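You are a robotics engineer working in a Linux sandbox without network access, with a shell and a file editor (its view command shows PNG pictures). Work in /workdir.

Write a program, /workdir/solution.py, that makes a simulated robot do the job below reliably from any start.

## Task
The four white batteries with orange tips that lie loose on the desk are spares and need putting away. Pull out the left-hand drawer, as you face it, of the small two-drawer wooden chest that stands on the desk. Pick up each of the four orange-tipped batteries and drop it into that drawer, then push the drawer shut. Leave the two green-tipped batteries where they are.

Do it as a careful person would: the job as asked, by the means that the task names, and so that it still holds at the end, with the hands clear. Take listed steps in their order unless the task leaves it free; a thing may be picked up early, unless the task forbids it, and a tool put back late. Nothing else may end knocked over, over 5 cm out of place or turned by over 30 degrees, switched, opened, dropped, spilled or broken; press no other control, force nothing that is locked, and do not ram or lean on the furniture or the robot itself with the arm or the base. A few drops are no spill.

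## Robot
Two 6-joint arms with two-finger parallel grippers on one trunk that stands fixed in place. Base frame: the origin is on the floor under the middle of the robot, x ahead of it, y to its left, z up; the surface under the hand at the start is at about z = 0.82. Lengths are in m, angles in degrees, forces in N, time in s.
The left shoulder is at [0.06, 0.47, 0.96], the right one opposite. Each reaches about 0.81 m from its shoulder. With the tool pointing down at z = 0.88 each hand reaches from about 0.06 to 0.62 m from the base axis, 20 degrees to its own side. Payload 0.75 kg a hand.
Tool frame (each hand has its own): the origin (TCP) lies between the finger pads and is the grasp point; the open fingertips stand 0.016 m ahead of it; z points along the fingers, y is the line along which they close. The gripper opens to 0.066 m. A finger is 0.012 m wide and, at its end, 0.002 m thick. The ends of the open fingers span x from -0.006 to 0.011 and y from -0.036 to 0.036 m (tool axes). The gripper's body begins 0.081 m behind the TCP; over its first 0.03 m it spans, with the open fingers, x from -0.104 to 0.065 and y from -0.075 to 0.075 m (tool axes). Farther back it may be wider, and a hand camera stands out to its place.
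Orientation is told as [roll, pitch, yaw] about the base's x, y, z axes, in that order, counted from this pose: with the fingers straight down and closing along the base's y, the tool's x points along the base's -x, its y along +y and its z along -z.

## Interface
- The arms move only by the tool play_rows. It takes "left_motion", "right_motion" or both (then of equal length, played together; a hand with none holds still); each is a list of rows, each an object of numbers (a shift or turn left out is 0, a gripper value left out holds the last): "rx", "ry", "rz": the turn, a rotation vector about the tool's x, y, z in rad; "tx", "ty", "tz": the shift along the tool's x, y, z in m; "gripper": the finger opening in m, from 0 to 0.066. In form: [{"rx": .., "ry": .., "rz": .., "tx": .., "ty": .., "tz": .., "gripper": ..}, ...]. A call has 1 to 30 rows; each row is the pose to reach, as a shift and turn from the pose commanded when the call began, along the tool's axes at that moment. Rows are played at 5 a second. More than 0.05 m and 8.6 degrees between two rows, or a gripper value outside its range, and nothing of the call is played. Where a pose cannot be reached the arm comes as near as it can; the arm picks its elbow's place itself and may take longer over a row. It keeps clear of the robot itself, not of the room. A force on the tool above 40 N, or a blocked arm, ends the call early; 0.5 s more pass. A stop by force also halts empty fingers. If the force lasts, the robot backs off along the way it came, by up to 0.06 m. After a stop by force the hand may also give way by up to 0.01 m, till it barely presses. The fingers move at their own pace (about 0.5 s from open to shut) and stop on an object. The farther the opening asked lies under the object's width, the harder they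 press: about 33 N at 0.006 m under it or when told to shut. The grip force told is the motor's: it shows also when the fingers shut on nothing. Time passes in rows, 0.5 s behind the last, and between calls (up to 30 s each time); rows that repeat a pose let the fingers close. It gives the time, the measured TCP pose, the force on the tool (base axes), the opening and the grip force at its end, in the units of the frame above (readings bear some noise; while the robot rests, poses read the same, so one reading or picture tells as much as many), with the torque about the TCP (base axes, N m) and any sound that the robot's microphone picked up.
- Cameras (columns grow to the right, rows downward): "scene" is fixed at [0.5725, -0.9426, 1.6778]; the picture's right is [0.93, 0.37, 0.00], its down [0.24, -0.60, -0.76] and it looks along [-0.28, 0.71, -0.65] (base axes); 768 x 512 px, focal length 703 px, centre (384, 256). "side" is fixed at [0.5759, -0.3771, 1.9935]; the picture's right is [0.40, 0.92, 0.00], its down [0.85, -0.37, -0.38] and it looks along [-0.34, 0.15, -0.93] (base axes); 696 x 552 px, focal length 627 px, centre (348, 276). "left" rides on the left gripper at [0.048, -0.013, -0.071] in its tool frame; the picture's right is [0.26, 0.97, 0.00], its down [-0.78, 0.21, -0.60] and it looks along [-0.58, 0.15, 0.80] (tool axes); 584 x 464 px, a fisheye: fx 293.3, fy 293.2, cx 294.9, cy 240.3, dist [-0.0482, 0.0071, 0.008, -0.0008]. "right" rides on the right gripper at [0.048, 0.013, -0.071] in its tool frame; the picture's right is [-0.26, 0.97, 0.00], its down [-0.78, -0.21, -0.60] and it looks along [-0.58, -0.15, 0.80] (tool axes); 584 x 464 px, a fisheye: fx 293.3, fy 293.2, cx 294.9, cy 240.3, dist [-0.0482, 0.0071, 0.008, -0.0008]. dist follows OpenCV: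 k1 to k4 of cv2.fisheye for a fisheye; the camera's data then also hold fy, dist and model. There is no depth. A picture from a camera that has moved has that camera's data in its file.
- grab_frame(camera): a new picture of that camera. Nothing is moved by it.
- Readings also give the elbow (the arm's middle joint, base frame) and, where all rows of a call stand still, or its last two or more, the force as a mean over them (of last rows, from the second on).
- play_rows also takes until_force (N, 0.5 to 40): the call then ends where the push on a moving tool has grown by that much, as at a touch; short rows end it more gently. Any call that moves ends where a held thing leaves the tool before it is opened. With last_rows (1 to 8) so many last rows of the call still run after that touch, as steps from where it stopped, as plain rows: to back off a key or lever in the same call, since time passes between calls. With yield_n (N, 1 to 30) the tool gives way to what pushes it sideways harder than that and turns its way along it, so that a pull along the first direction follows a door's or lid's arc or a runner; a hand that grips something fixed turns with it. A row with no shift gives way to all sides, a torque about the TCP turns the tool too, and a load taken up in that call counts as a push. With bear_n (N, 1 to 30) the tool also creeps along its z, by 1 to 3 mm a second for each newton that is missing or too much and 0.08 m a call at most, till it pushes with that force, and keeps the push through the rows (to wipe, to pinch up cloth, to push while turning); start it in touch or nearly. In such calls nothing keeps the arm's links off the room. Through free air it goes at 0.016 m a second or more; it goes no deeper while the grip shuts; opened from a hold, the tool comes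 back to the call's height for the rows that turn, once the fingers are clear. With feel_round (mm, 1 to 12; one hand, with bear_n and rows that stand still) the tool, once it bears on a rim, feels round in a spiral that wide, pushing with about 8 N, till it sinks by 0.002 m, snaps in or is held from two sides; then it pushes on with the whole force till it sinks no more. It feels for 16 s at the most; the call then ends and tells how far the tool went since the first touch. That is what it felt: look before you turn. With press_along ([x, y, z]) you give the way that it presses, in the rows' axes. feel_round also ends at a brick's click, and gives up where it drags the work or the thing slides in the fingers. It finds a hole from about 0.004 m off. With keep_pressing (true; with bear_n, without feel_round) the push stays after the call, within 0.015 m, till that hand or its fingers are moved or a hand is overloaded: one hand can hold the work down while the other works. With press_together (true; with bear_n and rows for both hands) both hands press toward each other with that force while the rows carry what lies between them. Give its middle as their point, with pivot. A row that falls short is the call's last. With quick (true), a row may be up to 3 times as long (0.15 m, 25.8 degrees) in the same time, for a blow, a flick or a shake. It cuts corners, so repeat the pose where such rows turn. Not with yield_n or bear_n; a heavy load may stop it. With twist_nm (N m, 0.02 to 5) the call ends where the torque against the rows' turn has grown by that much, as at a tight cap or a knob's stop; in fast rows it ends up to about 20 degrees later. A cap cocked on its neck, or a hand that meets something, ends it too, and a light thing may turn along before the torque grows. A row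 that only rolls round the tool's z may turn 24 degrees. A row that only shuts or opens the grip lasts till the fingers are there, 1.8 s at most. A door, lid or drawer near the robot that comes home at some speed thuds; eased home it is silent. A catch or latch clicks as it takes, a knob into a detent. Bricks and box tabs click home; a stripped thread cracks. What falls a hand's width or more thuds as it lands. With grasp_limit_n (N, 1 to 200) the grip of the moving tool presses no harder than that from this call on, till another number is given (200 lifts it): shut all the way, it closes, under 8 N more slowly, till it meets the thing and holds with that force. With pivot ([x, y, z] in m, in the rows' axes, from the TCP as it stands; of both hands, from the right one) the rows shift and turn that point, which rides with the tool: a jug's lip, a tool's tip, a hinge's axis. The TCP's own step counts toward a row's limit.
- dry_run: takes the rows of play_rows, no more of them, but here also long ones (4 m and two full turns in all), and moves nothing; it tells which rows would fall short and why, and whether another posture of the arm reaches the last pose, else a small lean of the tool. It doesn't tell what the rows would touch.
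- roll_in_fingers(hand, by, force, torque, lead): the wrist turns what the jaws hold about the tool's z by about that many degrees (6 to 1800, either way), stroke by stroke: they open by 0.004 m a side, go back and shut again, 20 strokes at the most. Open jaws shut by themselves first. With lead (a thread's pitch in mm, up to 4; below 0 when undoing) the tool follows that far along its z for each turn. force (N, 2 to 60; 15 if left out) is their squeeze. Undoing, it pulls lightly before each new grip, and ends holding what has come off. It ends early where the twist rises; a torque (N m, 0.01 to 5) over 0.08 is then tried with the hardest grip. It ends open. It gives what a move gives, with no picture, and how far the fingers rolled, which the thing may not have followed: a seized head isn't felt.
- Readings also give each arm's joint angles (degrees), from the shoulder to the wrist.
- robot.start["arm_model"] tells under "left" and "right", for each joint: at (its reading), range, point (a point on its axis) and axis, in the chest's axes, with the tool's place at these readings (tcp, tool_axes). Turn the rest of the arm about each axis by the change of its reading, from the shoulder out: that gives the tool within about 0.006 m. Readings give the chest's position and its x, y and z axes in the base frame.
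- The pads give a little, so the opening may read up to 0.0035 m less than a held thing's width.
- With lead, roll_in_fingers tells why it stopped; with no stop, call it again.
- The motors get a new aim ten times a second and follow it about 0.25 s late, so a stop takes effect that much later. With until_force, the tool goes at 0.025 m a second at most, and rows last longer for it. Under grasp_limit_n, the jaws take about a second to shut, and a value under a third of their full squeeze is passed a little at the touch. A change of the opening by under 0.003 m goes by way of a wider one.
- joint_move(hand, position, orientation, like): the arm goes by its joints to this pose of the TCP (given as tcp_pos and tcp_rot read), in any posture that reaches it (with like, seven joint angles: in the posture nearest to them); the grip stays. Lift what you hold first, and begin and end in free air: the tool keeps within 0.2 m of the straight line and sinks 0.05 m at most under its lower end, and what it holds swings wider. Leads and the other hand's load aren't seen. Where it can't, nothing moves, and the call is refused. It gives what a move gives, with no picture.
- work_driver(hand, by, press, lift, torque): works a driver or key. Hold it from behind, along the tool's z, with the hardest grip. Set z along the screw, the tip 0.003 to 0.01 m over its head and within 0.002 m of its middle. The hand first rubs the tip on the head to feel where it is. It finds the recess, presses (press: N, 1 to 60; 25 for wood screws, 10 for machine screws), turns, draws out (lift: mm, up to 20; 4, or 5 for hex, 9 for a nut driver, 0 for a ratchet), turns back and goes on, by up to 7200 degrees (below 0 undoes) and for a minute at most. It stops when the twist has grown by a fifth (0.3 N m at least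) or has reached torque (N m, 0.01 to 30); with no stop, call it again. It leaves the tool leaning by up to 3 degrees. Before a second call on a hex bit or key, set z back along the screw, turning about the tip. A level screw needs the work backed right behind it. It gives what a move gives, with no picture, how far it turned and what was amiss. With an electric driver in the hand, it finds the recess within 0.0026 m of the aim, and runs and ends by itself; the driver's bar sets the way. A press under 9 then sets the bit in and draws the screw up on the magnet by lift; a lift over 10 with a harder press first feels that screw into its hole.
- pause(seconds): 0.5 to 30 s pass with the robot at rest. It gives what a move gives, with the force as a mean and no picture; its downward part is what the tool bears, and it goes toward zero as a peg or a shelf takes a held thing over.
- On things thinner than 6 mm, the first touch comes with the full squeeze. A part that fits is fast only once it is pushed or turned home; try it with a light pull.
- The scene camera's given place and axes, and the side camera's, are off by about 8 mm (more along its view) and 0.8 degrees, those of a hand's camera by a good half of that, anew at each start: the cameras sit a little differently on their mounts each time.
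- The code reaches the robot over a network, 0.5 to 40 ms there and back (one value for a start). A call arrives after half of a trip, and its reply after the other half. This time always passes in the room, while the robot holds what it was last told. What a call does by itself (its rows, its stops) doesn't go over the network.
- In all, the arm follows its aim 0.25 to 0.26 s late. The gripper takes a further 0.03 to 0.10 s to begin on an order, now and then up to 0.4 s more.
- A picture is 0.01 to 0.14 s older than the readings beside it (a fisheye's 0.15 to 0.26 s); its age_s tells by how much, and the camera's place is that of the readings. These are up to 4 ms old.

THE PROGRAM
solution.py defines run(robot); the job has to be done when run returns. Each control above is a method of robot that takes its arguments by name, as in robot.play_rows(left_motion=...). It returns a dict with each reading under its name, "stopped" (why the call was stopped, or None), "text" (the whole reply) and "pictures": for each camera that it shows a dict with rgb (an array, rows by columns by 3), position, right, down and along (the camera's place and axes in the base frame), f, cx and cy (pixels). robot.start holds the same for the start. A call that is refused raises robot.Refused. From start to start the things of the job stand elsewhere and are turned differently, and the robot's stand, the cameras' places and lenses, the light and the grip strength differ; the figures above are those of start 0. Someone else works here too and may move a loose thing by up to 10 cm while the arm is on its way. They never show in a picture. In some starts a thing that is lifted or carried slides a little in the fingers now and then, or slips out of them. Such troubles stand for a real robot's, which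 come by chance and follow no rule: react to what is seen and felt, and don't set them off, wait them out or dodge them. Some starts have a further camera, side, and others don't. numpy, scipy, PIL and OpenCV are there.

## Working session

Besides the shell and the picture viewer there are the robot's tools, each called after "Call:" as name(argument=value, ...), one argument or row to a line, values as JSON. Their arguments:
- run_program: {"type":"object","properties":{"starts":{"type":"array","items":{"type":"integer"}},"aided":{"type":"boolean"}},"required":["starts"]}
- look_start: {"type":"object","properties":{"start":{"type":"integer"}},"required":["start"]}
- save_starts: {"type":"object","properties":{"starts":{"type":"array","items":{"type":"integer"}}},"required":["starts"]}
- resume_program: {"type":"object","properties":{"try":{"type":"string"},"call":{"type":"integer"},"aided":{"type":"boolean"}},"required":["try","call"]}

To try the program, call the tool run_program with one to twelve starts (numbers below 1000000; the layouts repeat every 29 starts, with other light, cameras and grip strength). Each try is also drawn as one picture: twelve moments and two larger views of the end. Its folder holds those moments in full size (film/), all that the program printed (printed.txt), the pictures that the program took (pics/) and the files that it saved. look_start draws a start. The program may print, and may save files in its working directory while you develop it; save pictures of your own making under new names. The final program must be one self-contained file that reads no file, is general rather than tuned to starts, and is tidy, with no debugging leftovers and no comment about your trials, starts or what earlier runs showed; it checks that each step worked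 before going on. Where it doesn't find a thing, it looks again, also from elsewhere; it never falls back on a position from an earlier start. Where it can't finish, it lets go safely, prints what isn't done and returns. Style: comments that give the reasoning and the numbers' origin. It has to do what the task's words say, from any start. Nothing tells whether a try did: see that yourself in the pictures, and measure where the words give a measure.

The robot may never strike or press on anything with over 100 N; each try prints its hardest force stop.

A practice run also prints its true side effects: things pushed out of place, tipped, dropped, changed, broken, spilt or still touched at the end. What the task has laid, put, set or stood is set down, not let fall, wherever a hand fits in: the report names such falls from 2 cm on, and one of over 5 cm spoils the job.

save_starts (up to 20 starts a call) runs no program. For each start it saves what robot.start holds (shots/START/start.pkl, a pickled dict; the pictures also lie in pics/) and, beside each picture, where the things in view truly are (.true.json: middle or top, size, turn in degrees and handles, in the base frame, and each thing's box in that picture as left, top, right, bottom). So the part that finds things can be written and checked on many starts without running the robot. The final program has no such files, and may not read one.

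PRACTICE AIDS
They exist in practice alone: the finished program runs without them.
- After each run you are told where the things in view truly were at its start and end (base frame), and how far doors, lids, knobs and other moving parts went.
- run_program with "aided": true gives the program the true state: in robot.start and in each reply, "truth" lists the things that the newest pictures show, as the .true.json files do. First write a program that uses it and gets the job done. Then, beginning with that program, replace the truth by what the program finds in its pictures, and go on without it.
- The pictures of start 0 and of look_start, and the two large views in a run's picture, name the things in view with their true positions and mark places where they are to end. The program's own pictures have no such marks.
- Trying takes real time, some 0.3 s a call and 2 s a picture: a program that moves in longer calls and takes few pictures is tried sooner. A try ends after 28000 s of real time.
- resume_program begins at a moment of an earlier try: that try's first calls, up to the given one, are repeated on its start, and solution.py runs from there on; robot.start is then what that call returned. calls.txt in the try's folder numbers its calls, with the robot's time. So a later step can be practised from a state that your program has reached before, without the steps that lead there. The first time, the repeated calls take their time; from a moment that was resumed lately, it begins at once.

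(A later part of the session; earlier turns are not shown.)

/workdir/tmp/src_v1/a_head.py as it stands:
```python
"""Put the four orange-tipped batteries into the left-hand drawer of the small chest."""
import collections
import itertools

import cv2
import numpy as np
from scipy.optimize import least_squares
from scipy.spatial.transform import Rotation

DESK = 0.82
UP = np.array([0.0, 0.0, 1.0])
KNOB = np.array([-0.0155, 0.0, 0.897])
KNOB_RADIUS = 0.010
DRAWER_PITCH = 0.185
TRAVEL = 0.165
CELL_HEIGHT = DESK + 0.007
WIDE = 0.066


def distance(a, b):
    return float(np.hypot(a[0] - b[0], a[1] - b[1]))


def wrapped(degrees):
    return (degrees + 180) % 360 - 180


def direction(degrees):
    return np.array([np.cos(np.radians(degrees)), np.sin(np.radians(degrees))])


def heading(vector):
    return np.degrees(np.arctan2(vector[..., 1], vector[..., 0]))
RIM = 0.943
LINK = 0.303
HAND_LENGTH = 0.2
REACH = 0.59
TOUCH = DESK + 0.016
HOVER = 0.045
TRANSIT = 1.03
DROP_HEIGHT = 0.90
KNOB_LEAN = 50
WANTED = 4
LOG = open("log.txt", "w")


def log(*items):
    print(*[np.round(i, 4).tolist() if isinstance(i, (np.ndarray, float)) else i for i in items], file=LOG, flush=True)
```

```bash
cd /workdir; grep -B14 -A3 TROUBLE runs/020_start32/log.txt | cut -c1-260; echo ------; grep -B14 -A3 TROUBLE runs/020_start34/log.txt | cut -c1-260
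```

```text
   cells_in -> [[0.338, 0.226, 222.0], [0.274, 0.179, 172.0]]
#38 t=63.3 l [0.276, 0.177, 0.893] [1, -1, 172] err [0, 0, -1] F [-1, 1, 5] w 0.047  
#39 t=64.4 l [0.274, 0.179, 0.87] [0, 0, 172] err [0, 1, 1] F [0, -1, 6] w 0.047  
#40 t=68.0 l [0.275, 0.178, 0.838] [0, 0, 172] err [1, -1, -20] F [2, -1, 11] w 0.0464 {'bear_n': 6} 
#41 t=69.5 l [0.275, 0.178, 0.838] [0, 0, 172] err [0, 0, 0] F [2, -2, 12] w 0.0464 {'bear_n': 6} 
#42 t=70.2 l [0.274, 0.179, 0.838] [0, 0, 172] err [-1, 1, -7] F [2, -1, -2] w 0.0473  
#43 t=71.7 l [0.273, 0.18, 0.838] [0, 1, 172] err [-1, 1, 0] F [1, 0, -1] w 0.0124  
#44 t=73.1 l [0.27, 0.184, 0.887] [-1, 2, 172] err [-3, 4, -11] F [0, 2, -11] w 0.0124  
>> drop_in
#45 t=74.4 l [0.271, 0.183, 1.046] [-1, 2, 172] err [1, -1, 0] F [0, 0, -9] w 0.0124  
#46 t=76.8 l [0.378, -0.067, 1.066] [17, -28, 172] err [0, 3, 20] F [-4, 7, 1] w 0.0124  
#47 t=77.8 l [0.378, -0.071, 1.049] [16, -28, 179] err [0, -2, 3] F [-8, 14, -4] w 0.0124  
#48 t=78.7 l [0.376, -0.071, 0.99] [13, -22, 180] err [-2, -2, 0] F [-2, 1, 3] w 0.0124  
#49 t=80.0 l [0.376, -0.07, 0.975] [12, -20, 180] err [-2, 0, 75] F [-6, 10, -5] w 0.0124 {'until_force': 20} stopped in row 1 (left hand): the force on the tool changed by as much as was asked; the commanded pose now lies on the row's line
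TROUBLE the hand did not get down into the drawer
>> regroup
#50 t=81.1 l [0.376, -0.07, 0.975] [12, -20, 180] err [0, 0, 0] F [-4, 8, -5] w 0.0124  
#51 t=82.4 l [0.365, -0.052, 1.018] [11, -20, 180] err [1, -3, -13] F [8, -14, -2] w 0.0124  
------
#61 t=113.3 l [0.272, 0.153, 0.892] [1, -1, 84] err [0, 0, 0] F [0, -1, 5] w 0.05  
#62 t=114.4 l [0.268, 0.15, 0.871] [0, 0, 83] err [1, 2, 2] F [0, 2, 5] w 0.05  
#63 t=118.0 l [0.267, 0.146, 0.835] [0, 0, 82] err [0, -2, -23] F [0, 1, 7] w 0.0497 {'bear_n': 6} 
#64 t=119.5 l [0.267, 0.146, 0.835] [0, 0, 82] err [0, 0, 0] F [0, 1, 12] w 0.0497 {'bear_n': 6} 
#65 t=120.2 l [0.266, 0.147, 0.835] [0, 0, 82] err [-1, 1, -7] F [0, 0, -1] w 0.0502  
#66 t=121.8 l [0.265, 0.146, 0.835] [0, 0, 82] err [-1, 0, 0] F [1, -3, 0] w 0.0122  
#67 t=123.1 l [0.262, 0.152, 0.884] [-1, 1, 82] err [-3, 6, -11] F [-1, -1, -9] w 0.0122  
>> drop_in
#68 t=124.7 l [0.262, 0.151, 1.046] [-1, 1, 82] err [1, -1, 0] F [0, -1, -8] w 0.0122  
#69 t=126.8 l [0.389, -0.062, 1.065] [17, -28, 82] err [0, 3, 19] F [-5, 11, -3] w 0.0119  
#70 t=133.3 l [0.391, -0.067, 1.047] [17, -27, -142] err [1, -2, 1] F [-12, 20, -9] w 0.0119  
#71 t=134.9 l [0.391, -0.068, 1.044] [17, -27, 180] err [1, -2, -2] F [-3, 6, -1] w 0.0119  
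#72 t=135.8 l [0.39, -0.066, 0.994] [14, -22, 180] err [0, -1, 4] F [-6, 9, -2] w 0.0119  
#73 t=137.3 l [0.388, -0.066, 0.975] [13, -21, 180] err [-1, 0, 85] F [12, -18, 6] w 0.0119 {'until_force': 20} stopped in row 1 (left hand): the force on the tool changed by as much as was asked; the commanded pose now lies on the row's line
TROUBLE the hand did not get down into the drawer
>> regroup
#74 t=138.4 l [0.388, -0.066, 0.974] [13, -21, -180] err [0, 0, 0] F [10, -18, 4] w 0.0119  
#75 t=139.8 l [0.377, -0.048, 1.02] [12, -20, 180] err [1, -3, -9] F [12, -19, 1] w 0.0119  
```

```bash
cd /workdir; cat mk.sh; wc -l src/*.py; cat src/a_head.py src/g_job.py
```

```text
#!/bin/sh
cd /workdir
case "$1" in final) cat src/*.py > solution.py;; faults) cat src/*.py dbg.py faults.py > solution.py;; *) cat src/*.py dbg.py > solution.py;; esac
python3 -m py_compile solution.py && python3 -m pyflakes solution.py 2>/dev/null; wc -l solution.py
   67 src/a_head.py
  110 src/b_camera.py
  144 src/c_chest.py
   90 src/d_cells.py
  128 src/e_plan.py
  154 src/f_arm.py
  425 src/g_job.py
 1118 total
"""Put the four orange-tipped batteries into the left-hand drawer of the small chest, and shut it.

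The arms' readings can be 2 cm and some degrees off, so nothing is gripped on a far camera's word: the knob and each
battery are lined up in the camera of the hand that takes them, where those errors cancel, and depth is found by
touch. The right hand works the drawer and fills it. The left hand lays far batteries where the right can take them.

A battery is (x, y, heading of its cap). A hand's pose is (x, y, z, lean towards x, lean towards y, yaw).
Lengths are in m and angles in degrees.
"""
import collections
import itertools

import cv2
import numpy as np
from scipy.optimize import least_squares
from scipy.spatial.transform import Rotation

WANTED = 4
UP = np.array([0.0, 0.0, 1.0])

# From the robot's description.
DESK = 0.82
WIDE = 0.066  # the fingers' full opening
TOUCH = DESK + 0.016  # the grasp point's height with the fingertips on the desk
LINK = 0.303  # the upper arm's length, and the forearm's
HAND_LENGTH = 0.2  # from the wrist to the grasp point

# The measures of the things. The chest's own frame starts on the floor under the middle of the shut left drawer's
# front, with x into the chest and y to the left. The batteries are AA cells, 50 mm by 14 mm.
KNOB = np.array([-0.0155, 0.0, 0.897])
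KNOB_RADIUS = 0.010
DRAWER_PITCH = 0.185  # from one knob to the other
TRAVEL = 0.165  # how far a drawer comes out
RIM = 0.943  # the top of a drawer's walls; its floor is at 0.856
CHEST_TOP = 0.986
DESK_EDGE = -0.275  # the x of the desk's near edge
CELL_HEIGHT = DESK + 0.007

# How the hands move.
REACH = 0.575  # shoulder to wrist; with the elbow bent less than these 37 degrees, friction rules the forearm
AMPLE = 0.05  # room that no error of the arm and the cameras together can use up
FAIR = 25  # the merit of a grasp that will do: as good as an upright hand with 25 mm of room
TRANSIT = CHEST_TOP + 0.06  # a height at which the fingertips pass over everything
OPEN = 0.05  # the opening for a battery: it forgives 18 mm of error to either side
HOVER = 0.045  # the last look is from this far back: close, yet clear of the thing with the height 2 cm off
DROP_HEIGHT = 0.90  # the fingertips 3 cm over the drawer's floor, and the gripper's rail 3 cm over its rim
KNOB_LEAN = 50  # at the knob, a lean at which the gripper's body clears both the desk and the chest


def distance(a, b):
    return float(np.hypot(a[0] - b[0], a[1] - b[1]))


def wrapped(degrees):
    return (degrees + 180) % 360 - 180


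def direction(degrees):
    return np.array([np.cos(np.radians(degrees)), np.sin(np.radians(degrees))])


def heading(vector):
    return np.degrees(np.arctan2(vector[..., 1], vector[..., 0]))


def turn_z(degrees):
    return Rotation.from_euler("z", degrees, degrees=True).as_matrix()


def same_cell(a, b):
    """Two cameras may place one battery some centimetres apart, but they agree on which way its cap points."""
    return distance(a, b) < 0.07 and abs(wrapped(a[2] - b[2])) < 25


def opening_for(view, cell):
    """As open as may be, but so that a finger comes down halfway to whatever lies beside the battery."""
    # The wood's colour is taken from 5 cm farther in, as half of what lies round the battery may be off the desk.
    plan, margin = bare_margin(view, cell[:2] + [0.05, 0], [cell])
    return np.clip(0.007 + plan.at(margin, cell[None, :2])[0], 0.03, OPEN)


# A battery in the fingers: the arm, how the hand was tilted along it, and a place where it can be laid down.
Load = collections.namedtuple("Load", "arm tilt spot")


class Job:
    def __init__(self, robot):
        self.robot, self.reading = robot, robot.start
        self.left, self.right = Arm(self, "left"), Arm(self, "right")
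        self.chest = None
        self.shut_touch = None  # the right hand's pose with its fingertips on the shut drawer
        self.drop_poses = {}  # for each arm that reaches the open drawer, where it lets batteries go
        self.cells = []  # the batteries known to lie on the desk
        self.misses = []  # the poses of grasps that came to nothing
        self.load = None
        self.stored = 0

    def use(self, arm):
        """Clear the way for an arm."""
        (self.left if arm is self.right else self.right).park()
        return arm

    # The chest and its drawer

    def find_chest(self):
        """Look ahead from just above the chest's height, at places along the desk, until both knobs show."""
        for arm, y in ((self.right, -0.25), (self.right, -0.1), (self.right, -0.42), (self.left, 0.1), (self.left, 0.3)):
            for x, z, lean in ((0.28, 1.03, 52), (0.24, 1.08, 42)):
                self.use(arm).travel(np.array([x, y, z, lean, 0, 0]), grip=WIDE)
                found = chest_in(arm.look())
                if found:
                    self.chest = Chest(*found)
                    return
        raise Trouble("the chest was not found")

    def knob_pose(self, knob):
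        return np.r_[knob, KNOB_LEAN * direction(self.chest.yaw), self.chest.yaw]

    def face_knob(self):
        """Line the open right hand up with the knob, by sight. Returns the pose in which it has the knob."""
        arm, chest = self.use(self.right), self.chest
        # A drawer may have stayed farther in than the hand took it to be, but not farther out.
        places = [chest.point(KNOB[0] - out, 0, KNOB[2]) for out in np.linspace(chest.out, 0, 5)]
        for back, aside in ((0.10, 0), (0.13, 0.04), (0.13, -0.04)):
            arm.travel(backed(self.knob_pose(places[0] + chest.point(0, aside) - chest.origin), back), grip=WIDE)
            knob = knob_in(arm.look(), places, chest.yaw)
            if knob is not None:
                break
        for _ in range(5):
            if knob is None:
                # A shut chest can be sought afresh.
                self.chest = chest if chest.out > 0 else None
                raise Trouble("the drawer's knob does not show")
            miss = arm.offset(backed(self.knob_pose(knob), HOVER))
            if all(abs(miss) < (0.008, 0.005, 0.02)):
                break
            arm.move(backed(self.knob_pose(knob), HOVER), step=0.02, hold=1)
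            knob = knob_in(arm.look(), [knob], chest.yaw)
        else:
            raise Trouble("the hand did not line up with the knob")
        return self.knob_pose(knob)

    def open_drawer(self):
        arm = self.right
        at_knob = self.face_knob()
        arm.land(at_knob, way=axes_of(at_knob)[0][:, 2])
        self.shut_touch = arm.pose
        arm.set_fingers(0)
        if not 0.015 < arm.width < 0.025:
            raise Trouble("the fingers missed the knob")
        gripped, yaw = arm.pose, self.chest.yaw
        # The hand gives way sideways, so that the runners decide the exact direction. It trails its command by
        # about 1 cm, so this brings the drawer to just short of its stop.
        arm.go(gripped - (TRAVEL + 0.004) * np.r_[direction(yaw), 0, 0, 0, 0], step=0.01, yield_n=4)
        way = (gripped - arm.pose)[:2]
        out = float(np.linalg.norm(way))
        # Touch tells where the chest stands better than sight did, and a long pull tells how it is turned.
        self.chest = Chest(gripped, heading(way) if out > 0.1 else yaw, out)
        if arm.width < 0.012 or out < TRAVEL - 0.025:
            raise Trouble("the drawer did not come all the way out")
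        arm.set_fingers(WIDE)
        arm.back_off()
        # The hand is turned half round, so that the gripper's long bracket points away from the chest.
        middle = np.r_[self.chest.point(0.073 - out, 0, DROP_HEIGHT), 0, 0, self.chest.yaw + 180]
        self.find_drop_pose(self.right, middle)
        # The left hand helps if it gets there with a lean that keeps its rail off the drawer's rim.
        if np.hypot(*self.left.reachable([middle])[0, 3:5]) < 15:
            self.find_drop_pose(self.left, middle)

    def find_drop_pose(self, arm, middle):
        """Centre the empty hand over the open drawer by sight, in the posture in which it will come with a battery."""
        self.use(arm)
        shifts = []
        for height in (TRANSIT, 1.015, 0.99):
            (arm.move if shifts else arm.travel)(at_height(middle, height), grip=WIDE)
            shift = rim_in(arm.look(), self.chest)
            if shift is not None:
                shifts.append(shift)
        if len(shifts) < 2:
            raise Trouble("the open drawer does not show from above")
        # The height comes from the rim's apparent size, which is good for a centimetre at the most.
        shift = np.clip(np.median(shifts, axis=0), (-1, -1, -0.01), (1, 1, 0.01))
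        self.drop_poses[arm] = middle + np.r_[shift, 0, 0, 0]

    def shut_drawer(self):
        """Push with the open fingertips, to either side of the knob, until they stop where they first met it."""
        arm, chest = self.right, self.chest
        self.drop_poses = {}
        arm.move(backed(self.face_knob(), 0.004), step=0.01)
        ahead = np.r_[direction(chest.yaw), 0, 0, 0, 0]

        def still_out():
            return (self.shut_touch - arm.pose) @ ahead

        arm.go(arm.pose + max(still_out() - 0.03, 0) * ahead, step=0.01)
        # The last 3 cm go at 1 cm a second, to ease it home. 18 N is more than friction and runners need.
        for force in (18, 25):
            met = arm.go(arm.pose + (still_out() + 0.025) * ahead, step=0.002, until_force=force)
            chest.out = 0.0 if met and still_out() < 0.006 else max(still_out(), 0.006)
            if chest.out == 0:
                arm.back_off()
                return
        raise Trouble("the drawer did not shut")

    # Finding the batteries

    def cells_on_desk(self, view, middle, radius, strict=True):
        return [cell for cell in cells_in(view, middle, radius, strict) if not self.chest.hides(cell, view.place)]

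    def views_of_desk(self, search):
        """The fixed cameras; in a search also the hands, from more and more places round the chest."""
        self.left.park()
        self.right.park()
        for camera in ("side", "scene"):
            if camera in self.robot.start["pictures"]:
                yield View(self.robot.grab_frame(camera=camera)["pictures"][camera])
        lookouts = ((self.left, -0.16, 0.30, 0, -15), (self.left, -0.05, 0.25, 15, -15),
                    (self.left, -0.13, 0.20, 0, -100), (self.left, -0.14, 0.60, 0, -15),
                    (self.right, -0.17, 0.10, 0, 15), (self.right, -0.17, -0.20, 0, 15),
                    (self.right, -0.13, -0.45, 0, 15))
        for arm, x, y, lean, yaw in lookouts if search else ():
            self.use(arm).travel(np.r_[self.chest.point(x, y, 1.12), lean, 0, self.chest.yaw + yaw], grip=WIDE)
            yield arm.look()

    def survey(self):
        """List the batteries on the desk afresh, from as many views as it takes to find those still missing."""
        missing = WANTED - self.stored
        for view in self.views_of_desk(search=missing > 0):
            known = list(self.cells)
            for cell in self.cells_on_desk(view, np.array([0.4, 0.0]), 0.8):
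                twins = [other for other in known if same_cell(cell, other)]
                if twins:
                    twin = min(twins, key=lambda other: distance(cell, other))
                    known = [other for other in known if other is not twin]
                elif sum(distance(cell, miss) < 0.05 for miss in self.misses) < 6 and self.grasps(cell, 0):
                    self.cells.append(cell)
            if 0 < missing <= len(self.cells):
                break

    def sight(self, view, cell, within):
        """A known battery as a hand's view shows it, or None.

        Within a few centimetres of where it lay, nothing else can be mistaken for it, so a likely match will do.
        """
        seen = self.cells_on_desk(view, cell, 0.1, strict=False)
        seen = [other for other in seen if distance(cell, other) < min(within, 0.05)]
        if within > 0.05:
            seen += [other for other in self.cells_on_desk(view, cell, within + 0.1) if distance(cell, other) < within]
        # Alike in place and heading is best, but a battery that has been moved may have been turned as well.
        return min(seen, key=lambda other: distance(cell, other) + 0.04 * (not same_cell(cell, other)), default=None)

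    # Handling the batteries

    def grasps(self, cell, out):
        """Each arm's best grasp of a battery with the drawer so far out, where it has one with 15 mm of room."""
        planned = {arm: plan_grasp(arm.shoulder, cell, self.chest, out, shunned=self.misses)
                   for arm in (self.left, self.right)}
        return {arm: grasp for arm, grasp in planned.items() if grasp and grasp.room > 0.015}

    def cramped(self, cell):
        """Whether a battery has to be moved, with the drawer shut, before it can be taken with the drawer open.

        Once the drawer stands open, a poorer grasp is put up with before it is shut again for this.
        """
        shut, opened = (max((grasp.merit for grasp in self.grasps(cell, out).values()), default=-np.inf)
                        for out in (0, self.chest.out or TRAVEL))
        return opened < min(FAIR + (-7 if self.drop_poses else 5), shut - 5)

    def free_spot(self, arm, cell):
        """A bare place where this arm can lay the battery, best so that the right hand can take it; or None."""
        chest = self.chest
        self.use(arm).travel(np.r_[chest.point(-0.21, 0.22, 1.06), 0, 0, chest.yaw], grip=WIDE)
        view = arm.look()
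        seen = self.sight(view, cell, 0.05)
        plan, margin = bare_margin(view, chest.point(-0.19, 0.22), [] if seen is None else [seen])
        places = np.array([[chest.point(x, y)[:2] for x in np.arange(DESK_EDGE, -0.11, 0.02)]
                           for y in np.arange(0.14, 0.41, 0.02)])
        # A battery in line with the right arm lets that hand tilt out for it; 10 degrees more swing the gripper's
        # rail away from the drawer.
        spots = np.dstack([places, heading(places - self.right.shoulder[:2]) + 10])

        def merits(hand, out):
            """Averaged over 2 cm each way, since the battery comes to lie that far from where it is aimed."""
            grasps = [plan_grasp(hand.shoulder, spot, chest, out, thorough=False) for spot in spots.reshape(-1, 3)]
            grid = np.reshape([grasp.merit if grasp else 0.0 for grasp in grasps], spots.shape[:2])
            return np.minimum(grid, cv2.blur(grid, (3, 3)))

        # Second best is a place from which the left hand can pass it on later.
        later = np.maximum(merits(self.right, TRAVEL), merits(self.left, TRAVEL) - FAIR)
        merit = np.minimum(merits(arm, chest.out), later)
        free = np.minimum(plan.at(margin, places), chest.from_edge(places))
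        # 4 cm from anything else, the desk's edge included, is half a battery and the error of laying it.
        score = np.where((merit > FAIR - 5) & (free > 0.04), merit + 400 * np.minimum(free, 0.07), 0)
        return spots.reshape(-1, 3)[score.argmax()] if score.any() else None

    def approach(self, arm, cell, grasp):
        """Look at a battery from high up, along the fingers as they will grip it, and if need be from two sides.

        It may have been moved by 10 cm since it was last seen, and the cameras disagree by 3 cm more.
        """
        lookout = backed(grasp.pose, (TRANSIT - TOUCH) / -axes_of(grasp.pose)[0][2, 2])
        for turn in (0, 70, -70):
            self.use(arm).travel(lookout + [0, 0, 0, 0, 0, turn], grip=WIDE)
            view = arm.look()
            seen = self.sight(view, cell, 0.13)
            if seen is not None:
                return seen, opening_for(view, seen)
        raise Trouble("a battery was not where it had been seen")

    def straddle(self, arm, cell, grasp, opening):
        """Bring the open fingertips down on the desk to either side of a battery, by sight."""
        pose = grasp.pose.copy()
        arm.travel(backed(pose, HOVER), grip=OPEN)
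        for _ in range(4):
            view = arm.look()
            seen = self.sight(view, cell, 0.04)
            if seen is None:
                # From farther back, the fingers and the hand's shadow cover less of it.
                arm.travel(backed(pose, 2 * HOVER))
                continue
            cell = seen
            pose[:2] = cell[:2] + grasp.slide * direction(cell[2])
            pose[5] += (cell[2] + grasp.skew - pose[5] + 90) % 180 - 90
            # What is left within these bounds is made good on the way down.
            if all(abs(arm.offset(pose)[:2]) < (0.015, 0.007)):
                break
            arm.move(backed(pose, HOVER), step=0.01, hold=1)
        if seen is None:
            raise Trouble("a battery was gone when the hand came close")
        arm.set_fingers(opening)
        arm.land(pose)
        # The touch tells how high the desk is for this arm, and so where the slanted line of sight really met it.
        pose[:2] -= (arm.pose[2] - TOUCH) * (cell[:2] - view.place[:2]) / (view.place[2] - CELL_HEIGHT)
        # A grip more than halfway to the battery's end is not a safe one.
        if distance(pose, arm.pose) > 0.012:
            arm.back_off()
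            arm.land(pose)
        return cell

    def pick(self, arm, cell, planned, spot):
        """Pick a battery up, unless a closer look shows that this calls for a new plan."""
        self.cells = [other for other in self.cells if other is not cell]
        try:
            cell, opening = self.approach(arm, cell, planned)
            grasp = self.grasps(cell, self.chest.out).get(arm)
            if grasp is None or grasp.merit < planned.merit - 20:
                self.cells.append(cell)
                return
            planned = grasp
            cell = self.straddle(arm, cell, grasp, opening)
            arm.set_fingers(0)
            if not arm.holds_cell():
                raise Trouble("the fingers missed a battery")
        except Trouble:
            self.misses.append(planned.pose)
            raise
        self.load = Load(arm, grasp.tilt, cell if spot is None else spot)
        self.misses = [miss for miss in self.misses if distance(miss, cell) > 0.05]
        arm.back_off()

    def check_load(self):
        if not self.load.arm.holds_cell():
            raise Trouble("a battery slipped out of the fingers")

    def lay_down(self):
        """Set the battery down on its spot, with the hand tilted as it was at the grip so that it lies level."""
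        arm, tilt, spot = self.load
        lay = plan_grasp(arm.shoulder, spot, self.chest, self.chest.out, thorough=False, best_tilt=tilt)
        if lay is None:
            raise Trouble("there is no way to lay the battery down")
        self.check_load()
        arm.travel(backed(lay.pose, HOVER + 0.015))
        self.check_load()
        arm.land(lay.pose)
        self.check_load()
        arm.set_fingers(0.03)
        self.load = None
        arm.back_off()
        # Which end the cap is at doesn't matter to the grip; the next look finds that out again.
        self.cells.append(spot)

    def drop_in(self):
        """Let the battery go inside the drawer, where it can neither miss nor bounce out."""
        # Left and right by turns, a battery's width apart, so that they don't pile up to the fingers.
        aside = 0.008 * (-1)**self.stored * direction(self.chest.yaw + 90)
        arm = self.load.arm
        drop = self.drop_poses[arm] + np.r_[aside, 0, 0, 0, 0]
        self.check_load()
        arm.move(at_height(arm.pose, TRANSIT))
        arm.move(np.r_[drop[:2], TRANSIT, 0, 0, arm.pose[5]])
        arm.move(at_height(drop, TRANSIT))
        arm.move(at_height(drop, 0.99))
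        self.check_load()
        arm.go(drop, until_force=20)
        self.check_load()
        if arm.pose[2] > drop[2] + 0.03:
            del self.drop_poses[arm]
            raise Trouble("the hand did not get down into the drawer")
        # The fingers widen towards the rail; at this opening they still pass the walls by 1 cm.
        arm.set_fingers(0.026)
        self.load = None
        self.stored += 1
        arm.move(at_height(arm.pose, TRANSIT), step=0.03)

    # The job as a whole

    def handle_next(self):
        """With batteries known to lie on the desk: take one, or bring the drawer to where one can be taken."""
        cramped = [cell for cell in self.cells if self.cramped(cell)]
        if self.drop_poses and len(cramped) < len(self.cells):
            cells = [cell for cell in self.cells if not any(cell is other for other in cramped)]
        elif self.chest.out > 0:
            return self.shut_drawer()
        elif cramped:
            cells = cramped
        else:
            return self.open_drawer()

        def rank(choice):
            """What can go straight into the drawer comes first, then what lies where others have to be laid."""
            cell, arm, grasp = choice
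            direct = arm in self.drop_poses and grasp.merit > FAIR
            return grasp.merit + 50 * direct - 50 * distance(cell, self.right.shoulder)

        choices = [(cell, *item) for cell in cells for item in self.grasps(cell, self.chest.out).items()]
        for cell, arm, grasp in sorted(choices, key=rank, reverse=True):
            spot = None if arm in self.drop_poses else self.free_spot(arm, cell)
            if arm in self.drop_poses or spot is not None:
                return self.pick(arm, cell, grasp, spot)
        raise Trouble("there is no room to take a battery, or to lay it down")

    def work(self):
        """Do what is due next, until the drawer is shut and a fresh look over the desk finds no battery."""
        if self.chest is None:
            self.find_chest()
        # An untroubled job takes about 25 such steps.
        for _ in range(60):
            if self.load and self.load.arm in self.drop_poses:
                self.drop_in()
            elif self.load:
                self.lay_down()
            elif self.cells:
                self.handle_next()
            else:
                self.survey()
                if not self.cells and self.chest.out == 0:
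                    return
                if not self.cells:
                    self.shut_drawer()
        raise Trouble("the work makes no headway")

    def regroup(self):
        """After a trouble, free the hands and raise them. Things may have moved, so they will be sought anew."""
        self.cells = []
        for arm in (self.left, self.right):
            if self.load and self.load.arm is arm:
                arm.go(hold=2)
                if not arm.holds_cell():
                    self.load = None
            if arm.pose[2] < TRANSIT - 0.02:
                # Fingers that have jammed are opened too, or they would go on closing as the hand rises.
                if not (self.load and self.load.arm is arm):
                    arm.go(grip=np.clip(arm.width + 0.005, 0.03, WIDE), hold=2)
                arm.back_off()
                arm.move(at_height(arm.pose, TRANSIT))

    def tries(self, *steps):
        """Run steps until one goes wrong. Returns whether all went well."""
        try:
            for step in steps:
                step()
            return True
        except (Trouble, self.robot.Refused) as trouble:
            print("Trouble:", trouble)
            return False

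    def run(self):
        if not any(self.tries(self.regroup, self.work) for _ in range(20)):
            self.tries(self.regroup)
            if self.load:
                self.tries(self.lay_down)
            if self.chest and self.chest.out > 0 and not self.load:
                self.tries(self.shut_drawer)
            self.tries(self.regroup, self.left.park, self.right.park)
        if self.stored < WANTED:
            print(f"Not done: only {self.stored} of the {WANTED} batteries are known to be in the drawer.")
        if self.chest and self.chest.out > 0:
            print("Not done: the drawer is not shut.")


def run(robot):
    Job(robot).run()
```

```bash
cd /workdir; cat src/f_arm.py src/e_plan.py
```

```text
class Trouble(Exception):
    """A step didn't work; the message says which."""


class Arm:
    """One arm: its readings, its moves and its camera."""

    def __init__(self, job, name):
        self.job, self.name = job, name
        start = job.robot.start
        self.shoulder = np.add(start["arm_model"][name]["point"][1], start["chest position"])
        self.edges, self.mount = [], np.zeros(3)
        self.view_of(start["pictures"][name])

    @property
    def width(self):
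        return self.job.reading[self.name + "_width"]

    @property
    def pose(self):
        reading = self.job.reading
        return pose_of(reading[self.name + "_tcp_pos"], tool_axes(reading[self.name + "_tcp_rot"]))

    def holds_cell(self):
        """A 14 mm battery reads up to 3.5 mm less between the soft pads, and more while it sits askew."""
        return 0.009 < self.width < 0.021

    def offset(self, pose):
        """The way from the grasp point to a pose, in tool axes."""
        return (pose - self.pose)[:3] @ axes_of(pose)[0]

    def view_of(self, picture):
        tcp, axes = self.pose[:3], axes_of(self.pose)[0]
        view = View(picture)
        # The fingers' edges stay put from picture to picture while the background's wander, so a few are averaged.
        if self.width > WIDE - 0.001 and len(self.edges) < 3:
            self.edges.append(edge_strength(view))
            self.mount = mount_error(view, np.mean(self.edges, axis=0), tcp, axes)
        view.place += axes @ self.mount
        for side in (-1, 1):
            view.hide(tcp + finger_points(self.width, side) @ axes.T)
        return view

    def look(self):
        return self.view_of(self.job.robot.grab_frame(camera=self.name)["pictures"][self.name])

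    def reachable(self, poses):
        """The poses, with the hand leaned outward as far as it takes to bring the wrist within reach."""
        poses = np.array(poses, float)
        outward = direction(heading(poses[:, :2] - self.shoulder[:2])).T
        for _ in range(140):
            far = np.linalg.norm(backed(poses, HAND_LENGTH)[:, :3] - self.shoulder, axis=1) > REACH + 0.008
            if not far.any():
                break
            poses[far, 3:5] += 0.5 * outward[far]
        return poses

    def unwound(self, pose):
        """The same pose, its yaw counted so that a straight way to it doesn't cross the last joint's stop."""
        reached = self.reachable([pose])
        forearm = np.diff(posture(self.shoulder, reached)[1][:, :2], axis=1)[:, 0]
        middle = heading(forearm)[0] - twist(forearm, axes_of(reached))[0]
        return np.r_[pose[:5], middle + wrapped(pose[5] - middle)]

    def way_to(self, target):
        way = np.linspace(self.unwound(self.pose), self.unwound(target), 60)
        return np.vstack([way[:1], self.reachable(way[1:])])

    def go(self, target=None, grip=None, step=0.04, hold=0, **options):
        """Move straight to a pose, then stand still for some rows. Returns why the robot stopped early, or None.

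        The rows are reckoned from the measured pose, so each move also makes up for what the last one fell short.
        """
        way = np.array([self.pose] * 2) if target is None else self.way_to(target)
        # Rows are spaced evenly along the way, inside the limits of 0.05 m and 8.6 degrees a row.
        change = np.diff(way, axis=0)
        cost = np.maximum(np.linalg.norm(change[:, :3], axis=1) / step, np.linalg.norm(change[:, 3:], axis=1) / 7.5)
        cost = np.r_[0, np.cumsum(cost + 1e-6)]
        marks = np.r_[np.linspace(0, cost[-1], int(cost[-1]) + 2), [cost[-1]] * hold]
        path = np.array([np.interp(marks, cost, column) for column in way.T]).T
        for first in range(0, len(path) - 1, 30):
            base, axes = path[first], axes_of(path[first])[0]
            rows = []
            for pose in path[first + 1:first + 31]:
                shift, turn = (pose - base)[:3] @ axes, Rotation.from_matrix(axes.T @ axes_of(pose)[0]).as_rotvec()
                row = dict(zip(("tx", "ty", "tz", "rx", "ry", "rz"), np.r_[shift, turn].tolist()))
                rows.append(row if grip is None else dict(row, gripper=float(grip)))
            self.job.reading = self.job.robot.play_rows(**{self.name + "_motion": rows}, **options)
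            if self.job.reading["stopped"]:
                return self.job.reading["stopped"]
        return None

    def move(self, target=None, **options):
        """A move that nothing should stop."""
        stopped = self.go(target, **options)
        if stopped:
            raise Trouble(stopped.split(";")[0])

    def travel(self, target, grip=None):
        """To a pose: straight where there is ample room, else up to where the hand clears the chest, and down."""
        chest = self.job.chest
        room = chest.room(hand_points(self.way_to(target), grip or self.width), chest.out) if chest else np.ones(1)
        if room.min() < AMPLE:
            if self.pose[2] < TRANSIT - 0.02:
                self.move(at_height(self.pose, TRANSIT))
            if target[2] < TRANSIT - 0.02:
                self.move(at_height(target, TRANSIT), grip=grip)
                if room[-1].min() < AMPLE:
                    # By feel. The first 3 cm turn the joints' friction round, which would pass for a touch;
                    # it may still grow by 30 N as the elbow starts to move.
                    self.move(at_height(target, TRANSIT - 0.03))
                    self.move(target, until_force=33)
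        self.move(target, grip=grip, hold=1)

    def park(self):
        """High up in front of its own shoulder, out of the other arm's way and out of the cameras' view."""
        rest = np.array([0.28, self.shoulder[1], 1.12, 0, 0, 0])
        if np.linalg.norm((rest - self.pose)[:3]) > 0.05:
            self.travel(rest, grip=WIDE)

    def land(self, pose, way=-UP):
        """From a hover, let the hand creep the given way until it rests on what lies at the pose.

        Creeping goes by the force beyond the joints' friction, which a plain stop on force would take for a touch.
        At 6 N it makes about 1 cm a second, so a second in which the hand gets nowhere means that it has landed.
        """
        onward = np.r_[way, 0, 0, 0]
        creep = dict(bear_n=6, press_along=(way @ axes_of(pose)[0]).tolist())
        # A first short move takes up the joints' play, and the next one mends what that cost sideways.
        self.move(pose - 0.033 * onward, step=0.01)
        stopped = self.go(pose - 0.022 * onward, step=0.005, hold=12, **creep)
        for _ in range(4):
            before = self.pose
            # Far out, friction alone reads as 30 N, and the touch may add up to a stop. The hand then eases off itself.
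            if stopped or self.go(hold=4, **creep):
                return
            if (self.pose - before) @ onward < 0.002:
                # Fingers that move while pressed down jam. Easing off by 7 mm, at the arm's 2.5 N a millimetre,
                # takes the push away, and friction keeps the tips where they are.
                self.move(self.pose - 0.007 * onward)
                return
        raise Trouble(f"the {self.name} hand found nothing to rest on")

    def set_fingers(self, opening):
        self.move(grip=opening, hold=2)

    def back_off(self):
        """Draw back along the fingers; twice if need be, as a reversal can lose 3 cm in the joints' play."""
        clear = backed(self.pose, HOVER + 0.015)
        self.move(clear, step=0.02)
        if self.offset(clear)[2] < -0.02:
            self.move(clear, step=0.02)


def axes_of(poses):
    """Tool axes for poses: the hand is yawed about the vertical, then leaned."""
    poses = np.atleast_2d(poses)
    lean = Rotation.from_rotvec(np.c_[poses[:, 4], -poses[:, 3], np.zeros(len(poses))], degrees=True)
    return (lean * Rotation.from_euler("z", poses[:, 5:], degrees=True)).as_matrix() @ np.diag([-1.0, 1.0, -1.0])


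def pose_of(tcp, axes):
    z = axes[:, 2]
    lean = direction(heading(z)) * np.degrees(np.arccos(np.clip(-z[2], -1, 1)))
    closing = axes_of(np.r_[tcp, lean, 0])[0].T @ axes[:, 1]
    return np.r_[tcp, lean, np.degrees(np.arctan2(closing[0], closing[1]))]


def backed(poses, length):
    """Poses drawn back along the fingers."""
    poses = np.array(poses, float)
    poses[..., :3] -= length * axes_of(poses)[:, :, 2].reshape(poses[..., :3].shape)
    return poses


def at_height(pose, z):
    return np.r_[pose[:2], z, pose[3:]]


def box_edges(low, high):
    grid = np.array(list(itertools.product(*(np.linspace(a, b, int((b - a) / 0.02) + 2) for a, b in zip(low, high)))))
    return grid[(np.isclose(grid, low) | np.isclose(grid, high)).sum(axis=1) >= 2]


# The gripper's body in tool axes: the rail, the bracket behind it, the camera and the wrist.
BODY = np.vstack([box_edges((-0.02, -0.075, -0.097), (0.02, 0.075, -0.072)),
                  box_edges((-0.112, -0.023, -0.133), (-0.02, 0.023, -0.091)),
                  box_edges((0.02, -0.026, -0.093), (0.065, 0.026, -0.070)),
                  box_edges((-0.035, -0.03, -0.22), (0.03, 0.03, -0.097))])


def hand_points(poses, width):
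    """Points of the gripper's body, then of its fingers, in the base frame, for each pose."""
    hand = np.vstack([BODY, finger_points(width, 1), finger_points(width, -1)])
    return poses[:, None, :3] + hand @ axes_of(poses).transpose(0, 2, 1)


class Chest:
    """Where the chest stands (its left knob when shut, and its heading) and how far that drawer is out."""

    def __init__(self, knob, yaw, out=0.0):
        self.origin = np.r_[knob[:2] - KNOB[0] * direction(yaw), 0]
        self.yaw, self.out = yaw, out

    def point(self, x, y, z=0.0):
        return self.origin + turn_z(self.yaw) @ [x, y, z]

    def from_edge(self, xy):
        return (xy - self.origin[:2]) @ direction(self.yaw) - DESK_EDGE

    def room(self, points, out):
        """Distance of points from the carcass, the two knobs, and the front and box of a drawer so far out."""
        boxes = np.array([((0, -0.288, DESK), (0.46, 0.103, CHEST_TOP)),
                          ((-0.02, -0.195, 0.887), (0, -0.175, 0.907)),
                          ((-out - 0.02, -0.01, 0.887), (-out, 0.01, 0.907)),
                          ((-out, -0.084, DESK), (0.015 - out, 0.084, 0.959)),
                          ((-out, -0.0665, DESK), (0, 0.0665, RIM))])
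        local = (points - self.origin) @ turn_z(self.yaw)
        return np.min([np.linalg.norm(local - np.clip(local, low, high), axis=-1) for low, high in boxes], axis=0)

    def hides(self, cell, eye):
        """Whether the line of sight to a place on the desk ends on the chest or in its drawer instead."""
        place = np.r_[cell[:2], CELL_HEIGHT]
        shares = (np.array([0.863, CHEST_TOP - 0.02]) - CELL_HEIGHT) / (eye[2] - CELL_HEIGHT)
        return self.room(place + np.outer(shares, eye - place), self.out).min() == 0


def twist(forearm, axes):
    """The last joint's angle: from the wrist's hinge to the line along which the fingers close."""
    hinge = np.cross(forearm, axes[:, :, 2])
    return np.degrees(np.arctan2((hinge * axes[:, :, 0]).sum(axis=1), (hinge * axes[:, :, 1]).sum(axis=1)))


def posture(shoulder, poses):
    """For each pose: whether the arm reaches it well inside its joints' ranges, and points along its forearm."""
    axes = axes_of(poses)
    wrist = poses[:, :3] - HAND_LENGTH * axes[:, :, 2] - shoulder
    span, level = np.linalg.norm(wrist, axis=1), np.linalg.norm(wrist[:, :2], axis=1)
    rise = np.arctan2(wrist[:, 2], level) + np.arccos(np.minimum(span / (2 * LINK), 1))
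    elbow = LINK * np.c_[wrist[:, :2] / level[:, None] * np.cos(rise)[:, None], np.sin(rise)]
    bend = np.degrees(np.arccos(np.clip(((wrist - elbow) * axes[:, :, 2]).sum(axis=1) / LINK, -1, 1)))
    fine = (span < REACH) & (bend > 20) & (bend < 115) & (abs(twist(wrist - elbow, axes)) < 165)
    return fine, shoulder + elbow[:, None] + (wrist - elbow)[:, None] * np.linspace(0, 1, 7)[:, None]


Grasp = collections.namedtuple("Grasp", "pose slide skew tilt room merit")


def plan_grasp(shoulder, cell, chest, out, thorough=True, best_tilt=0, shunned=()):
    """The best way to grip (or lay down) a battery with the drawer so far out; None if it is out of reach.

    A tilt along the battery keeps both fingertips on the desk, so it may go far. A lean across it lifts one of them,
    which at 18 degrees only just gets down to the battery's widest part. In a tight corner the grip may also sit
    1 cm off the middle (slide) and a little askew. Poses like the shunned ones are taken only for want of others.
    """
    spread = (-1, 0, 1) if thorough else (0,)
    choices = itertools.product((0, 180), spread, spread, range(-36, 37, 6), range(-18, 19, 6))
    flip, slide, skew, tilt, side = (np.array(list(choices)) * [1, 0.01, 14, 1, 1]).T
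    poses = np.c_[cell[:2] + np.outer(slide, direction(cell[2])), np.full(len(flip), TOUCH),
                  (tilt * direction(cell[2] + flip) + side * direction(cell[2] + flip + 90)).T, cell[2] + flip + skew]
    stages = (poses, backed(poses, HOVER))
    postures = [posture(shoulder, stage) for stage in stages]
    fine = postures[0][0] & postures[1][0]
    if not fine.any():
        return None
    room = np.where(fine, AMPLE, -1.0)
    for stage, (_, forearm) in zip(stages, postures):
        points = hand_points(stage[fine], OPEN)
        # Height over flat things on the desk counts double, as the fingertips on the desk fix it well.
        over_desk = 2 * (points[:, :len(BODY), 2].min(axis=1) - DESK - 0.014)
        room[fine] = np.min([room[fine], over_desk, chest.room(points, out).min(axis=1),
                             chest.room(forearm[fine], out).min(axis=1) - 0.04], axis=0)
    # Near the desk's edge the outer finger had better be the higher one, or it hooks on the edge as it closes.
    best_side = 8 * (chest.from_edge(cell[:2]) < 0.05) * np.sin(np.radians(cell[2] + flip - chest.yaw))
    # One point of merit for each millimetre of room, so a plain grip in the open has 50; oddities cost 5 to 20 each.
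    merit = 1000 * room - ((tilt - best_tilt)**2 + 6 * (side - best_side)**2 + 4 * skew**2) / 100 - 500 * abs(slide)
    for other in shunned:
        merit -= 12 * (distance(cell, other) < 0.05) * (abs(wrapped(poses[:, 5] - other[5])) < 45)
    pick = merit.argmax()
    return Grasp(poses[pick], slide[pick], skew[pick], tilt[pick], room[pick], merit[pick])
```

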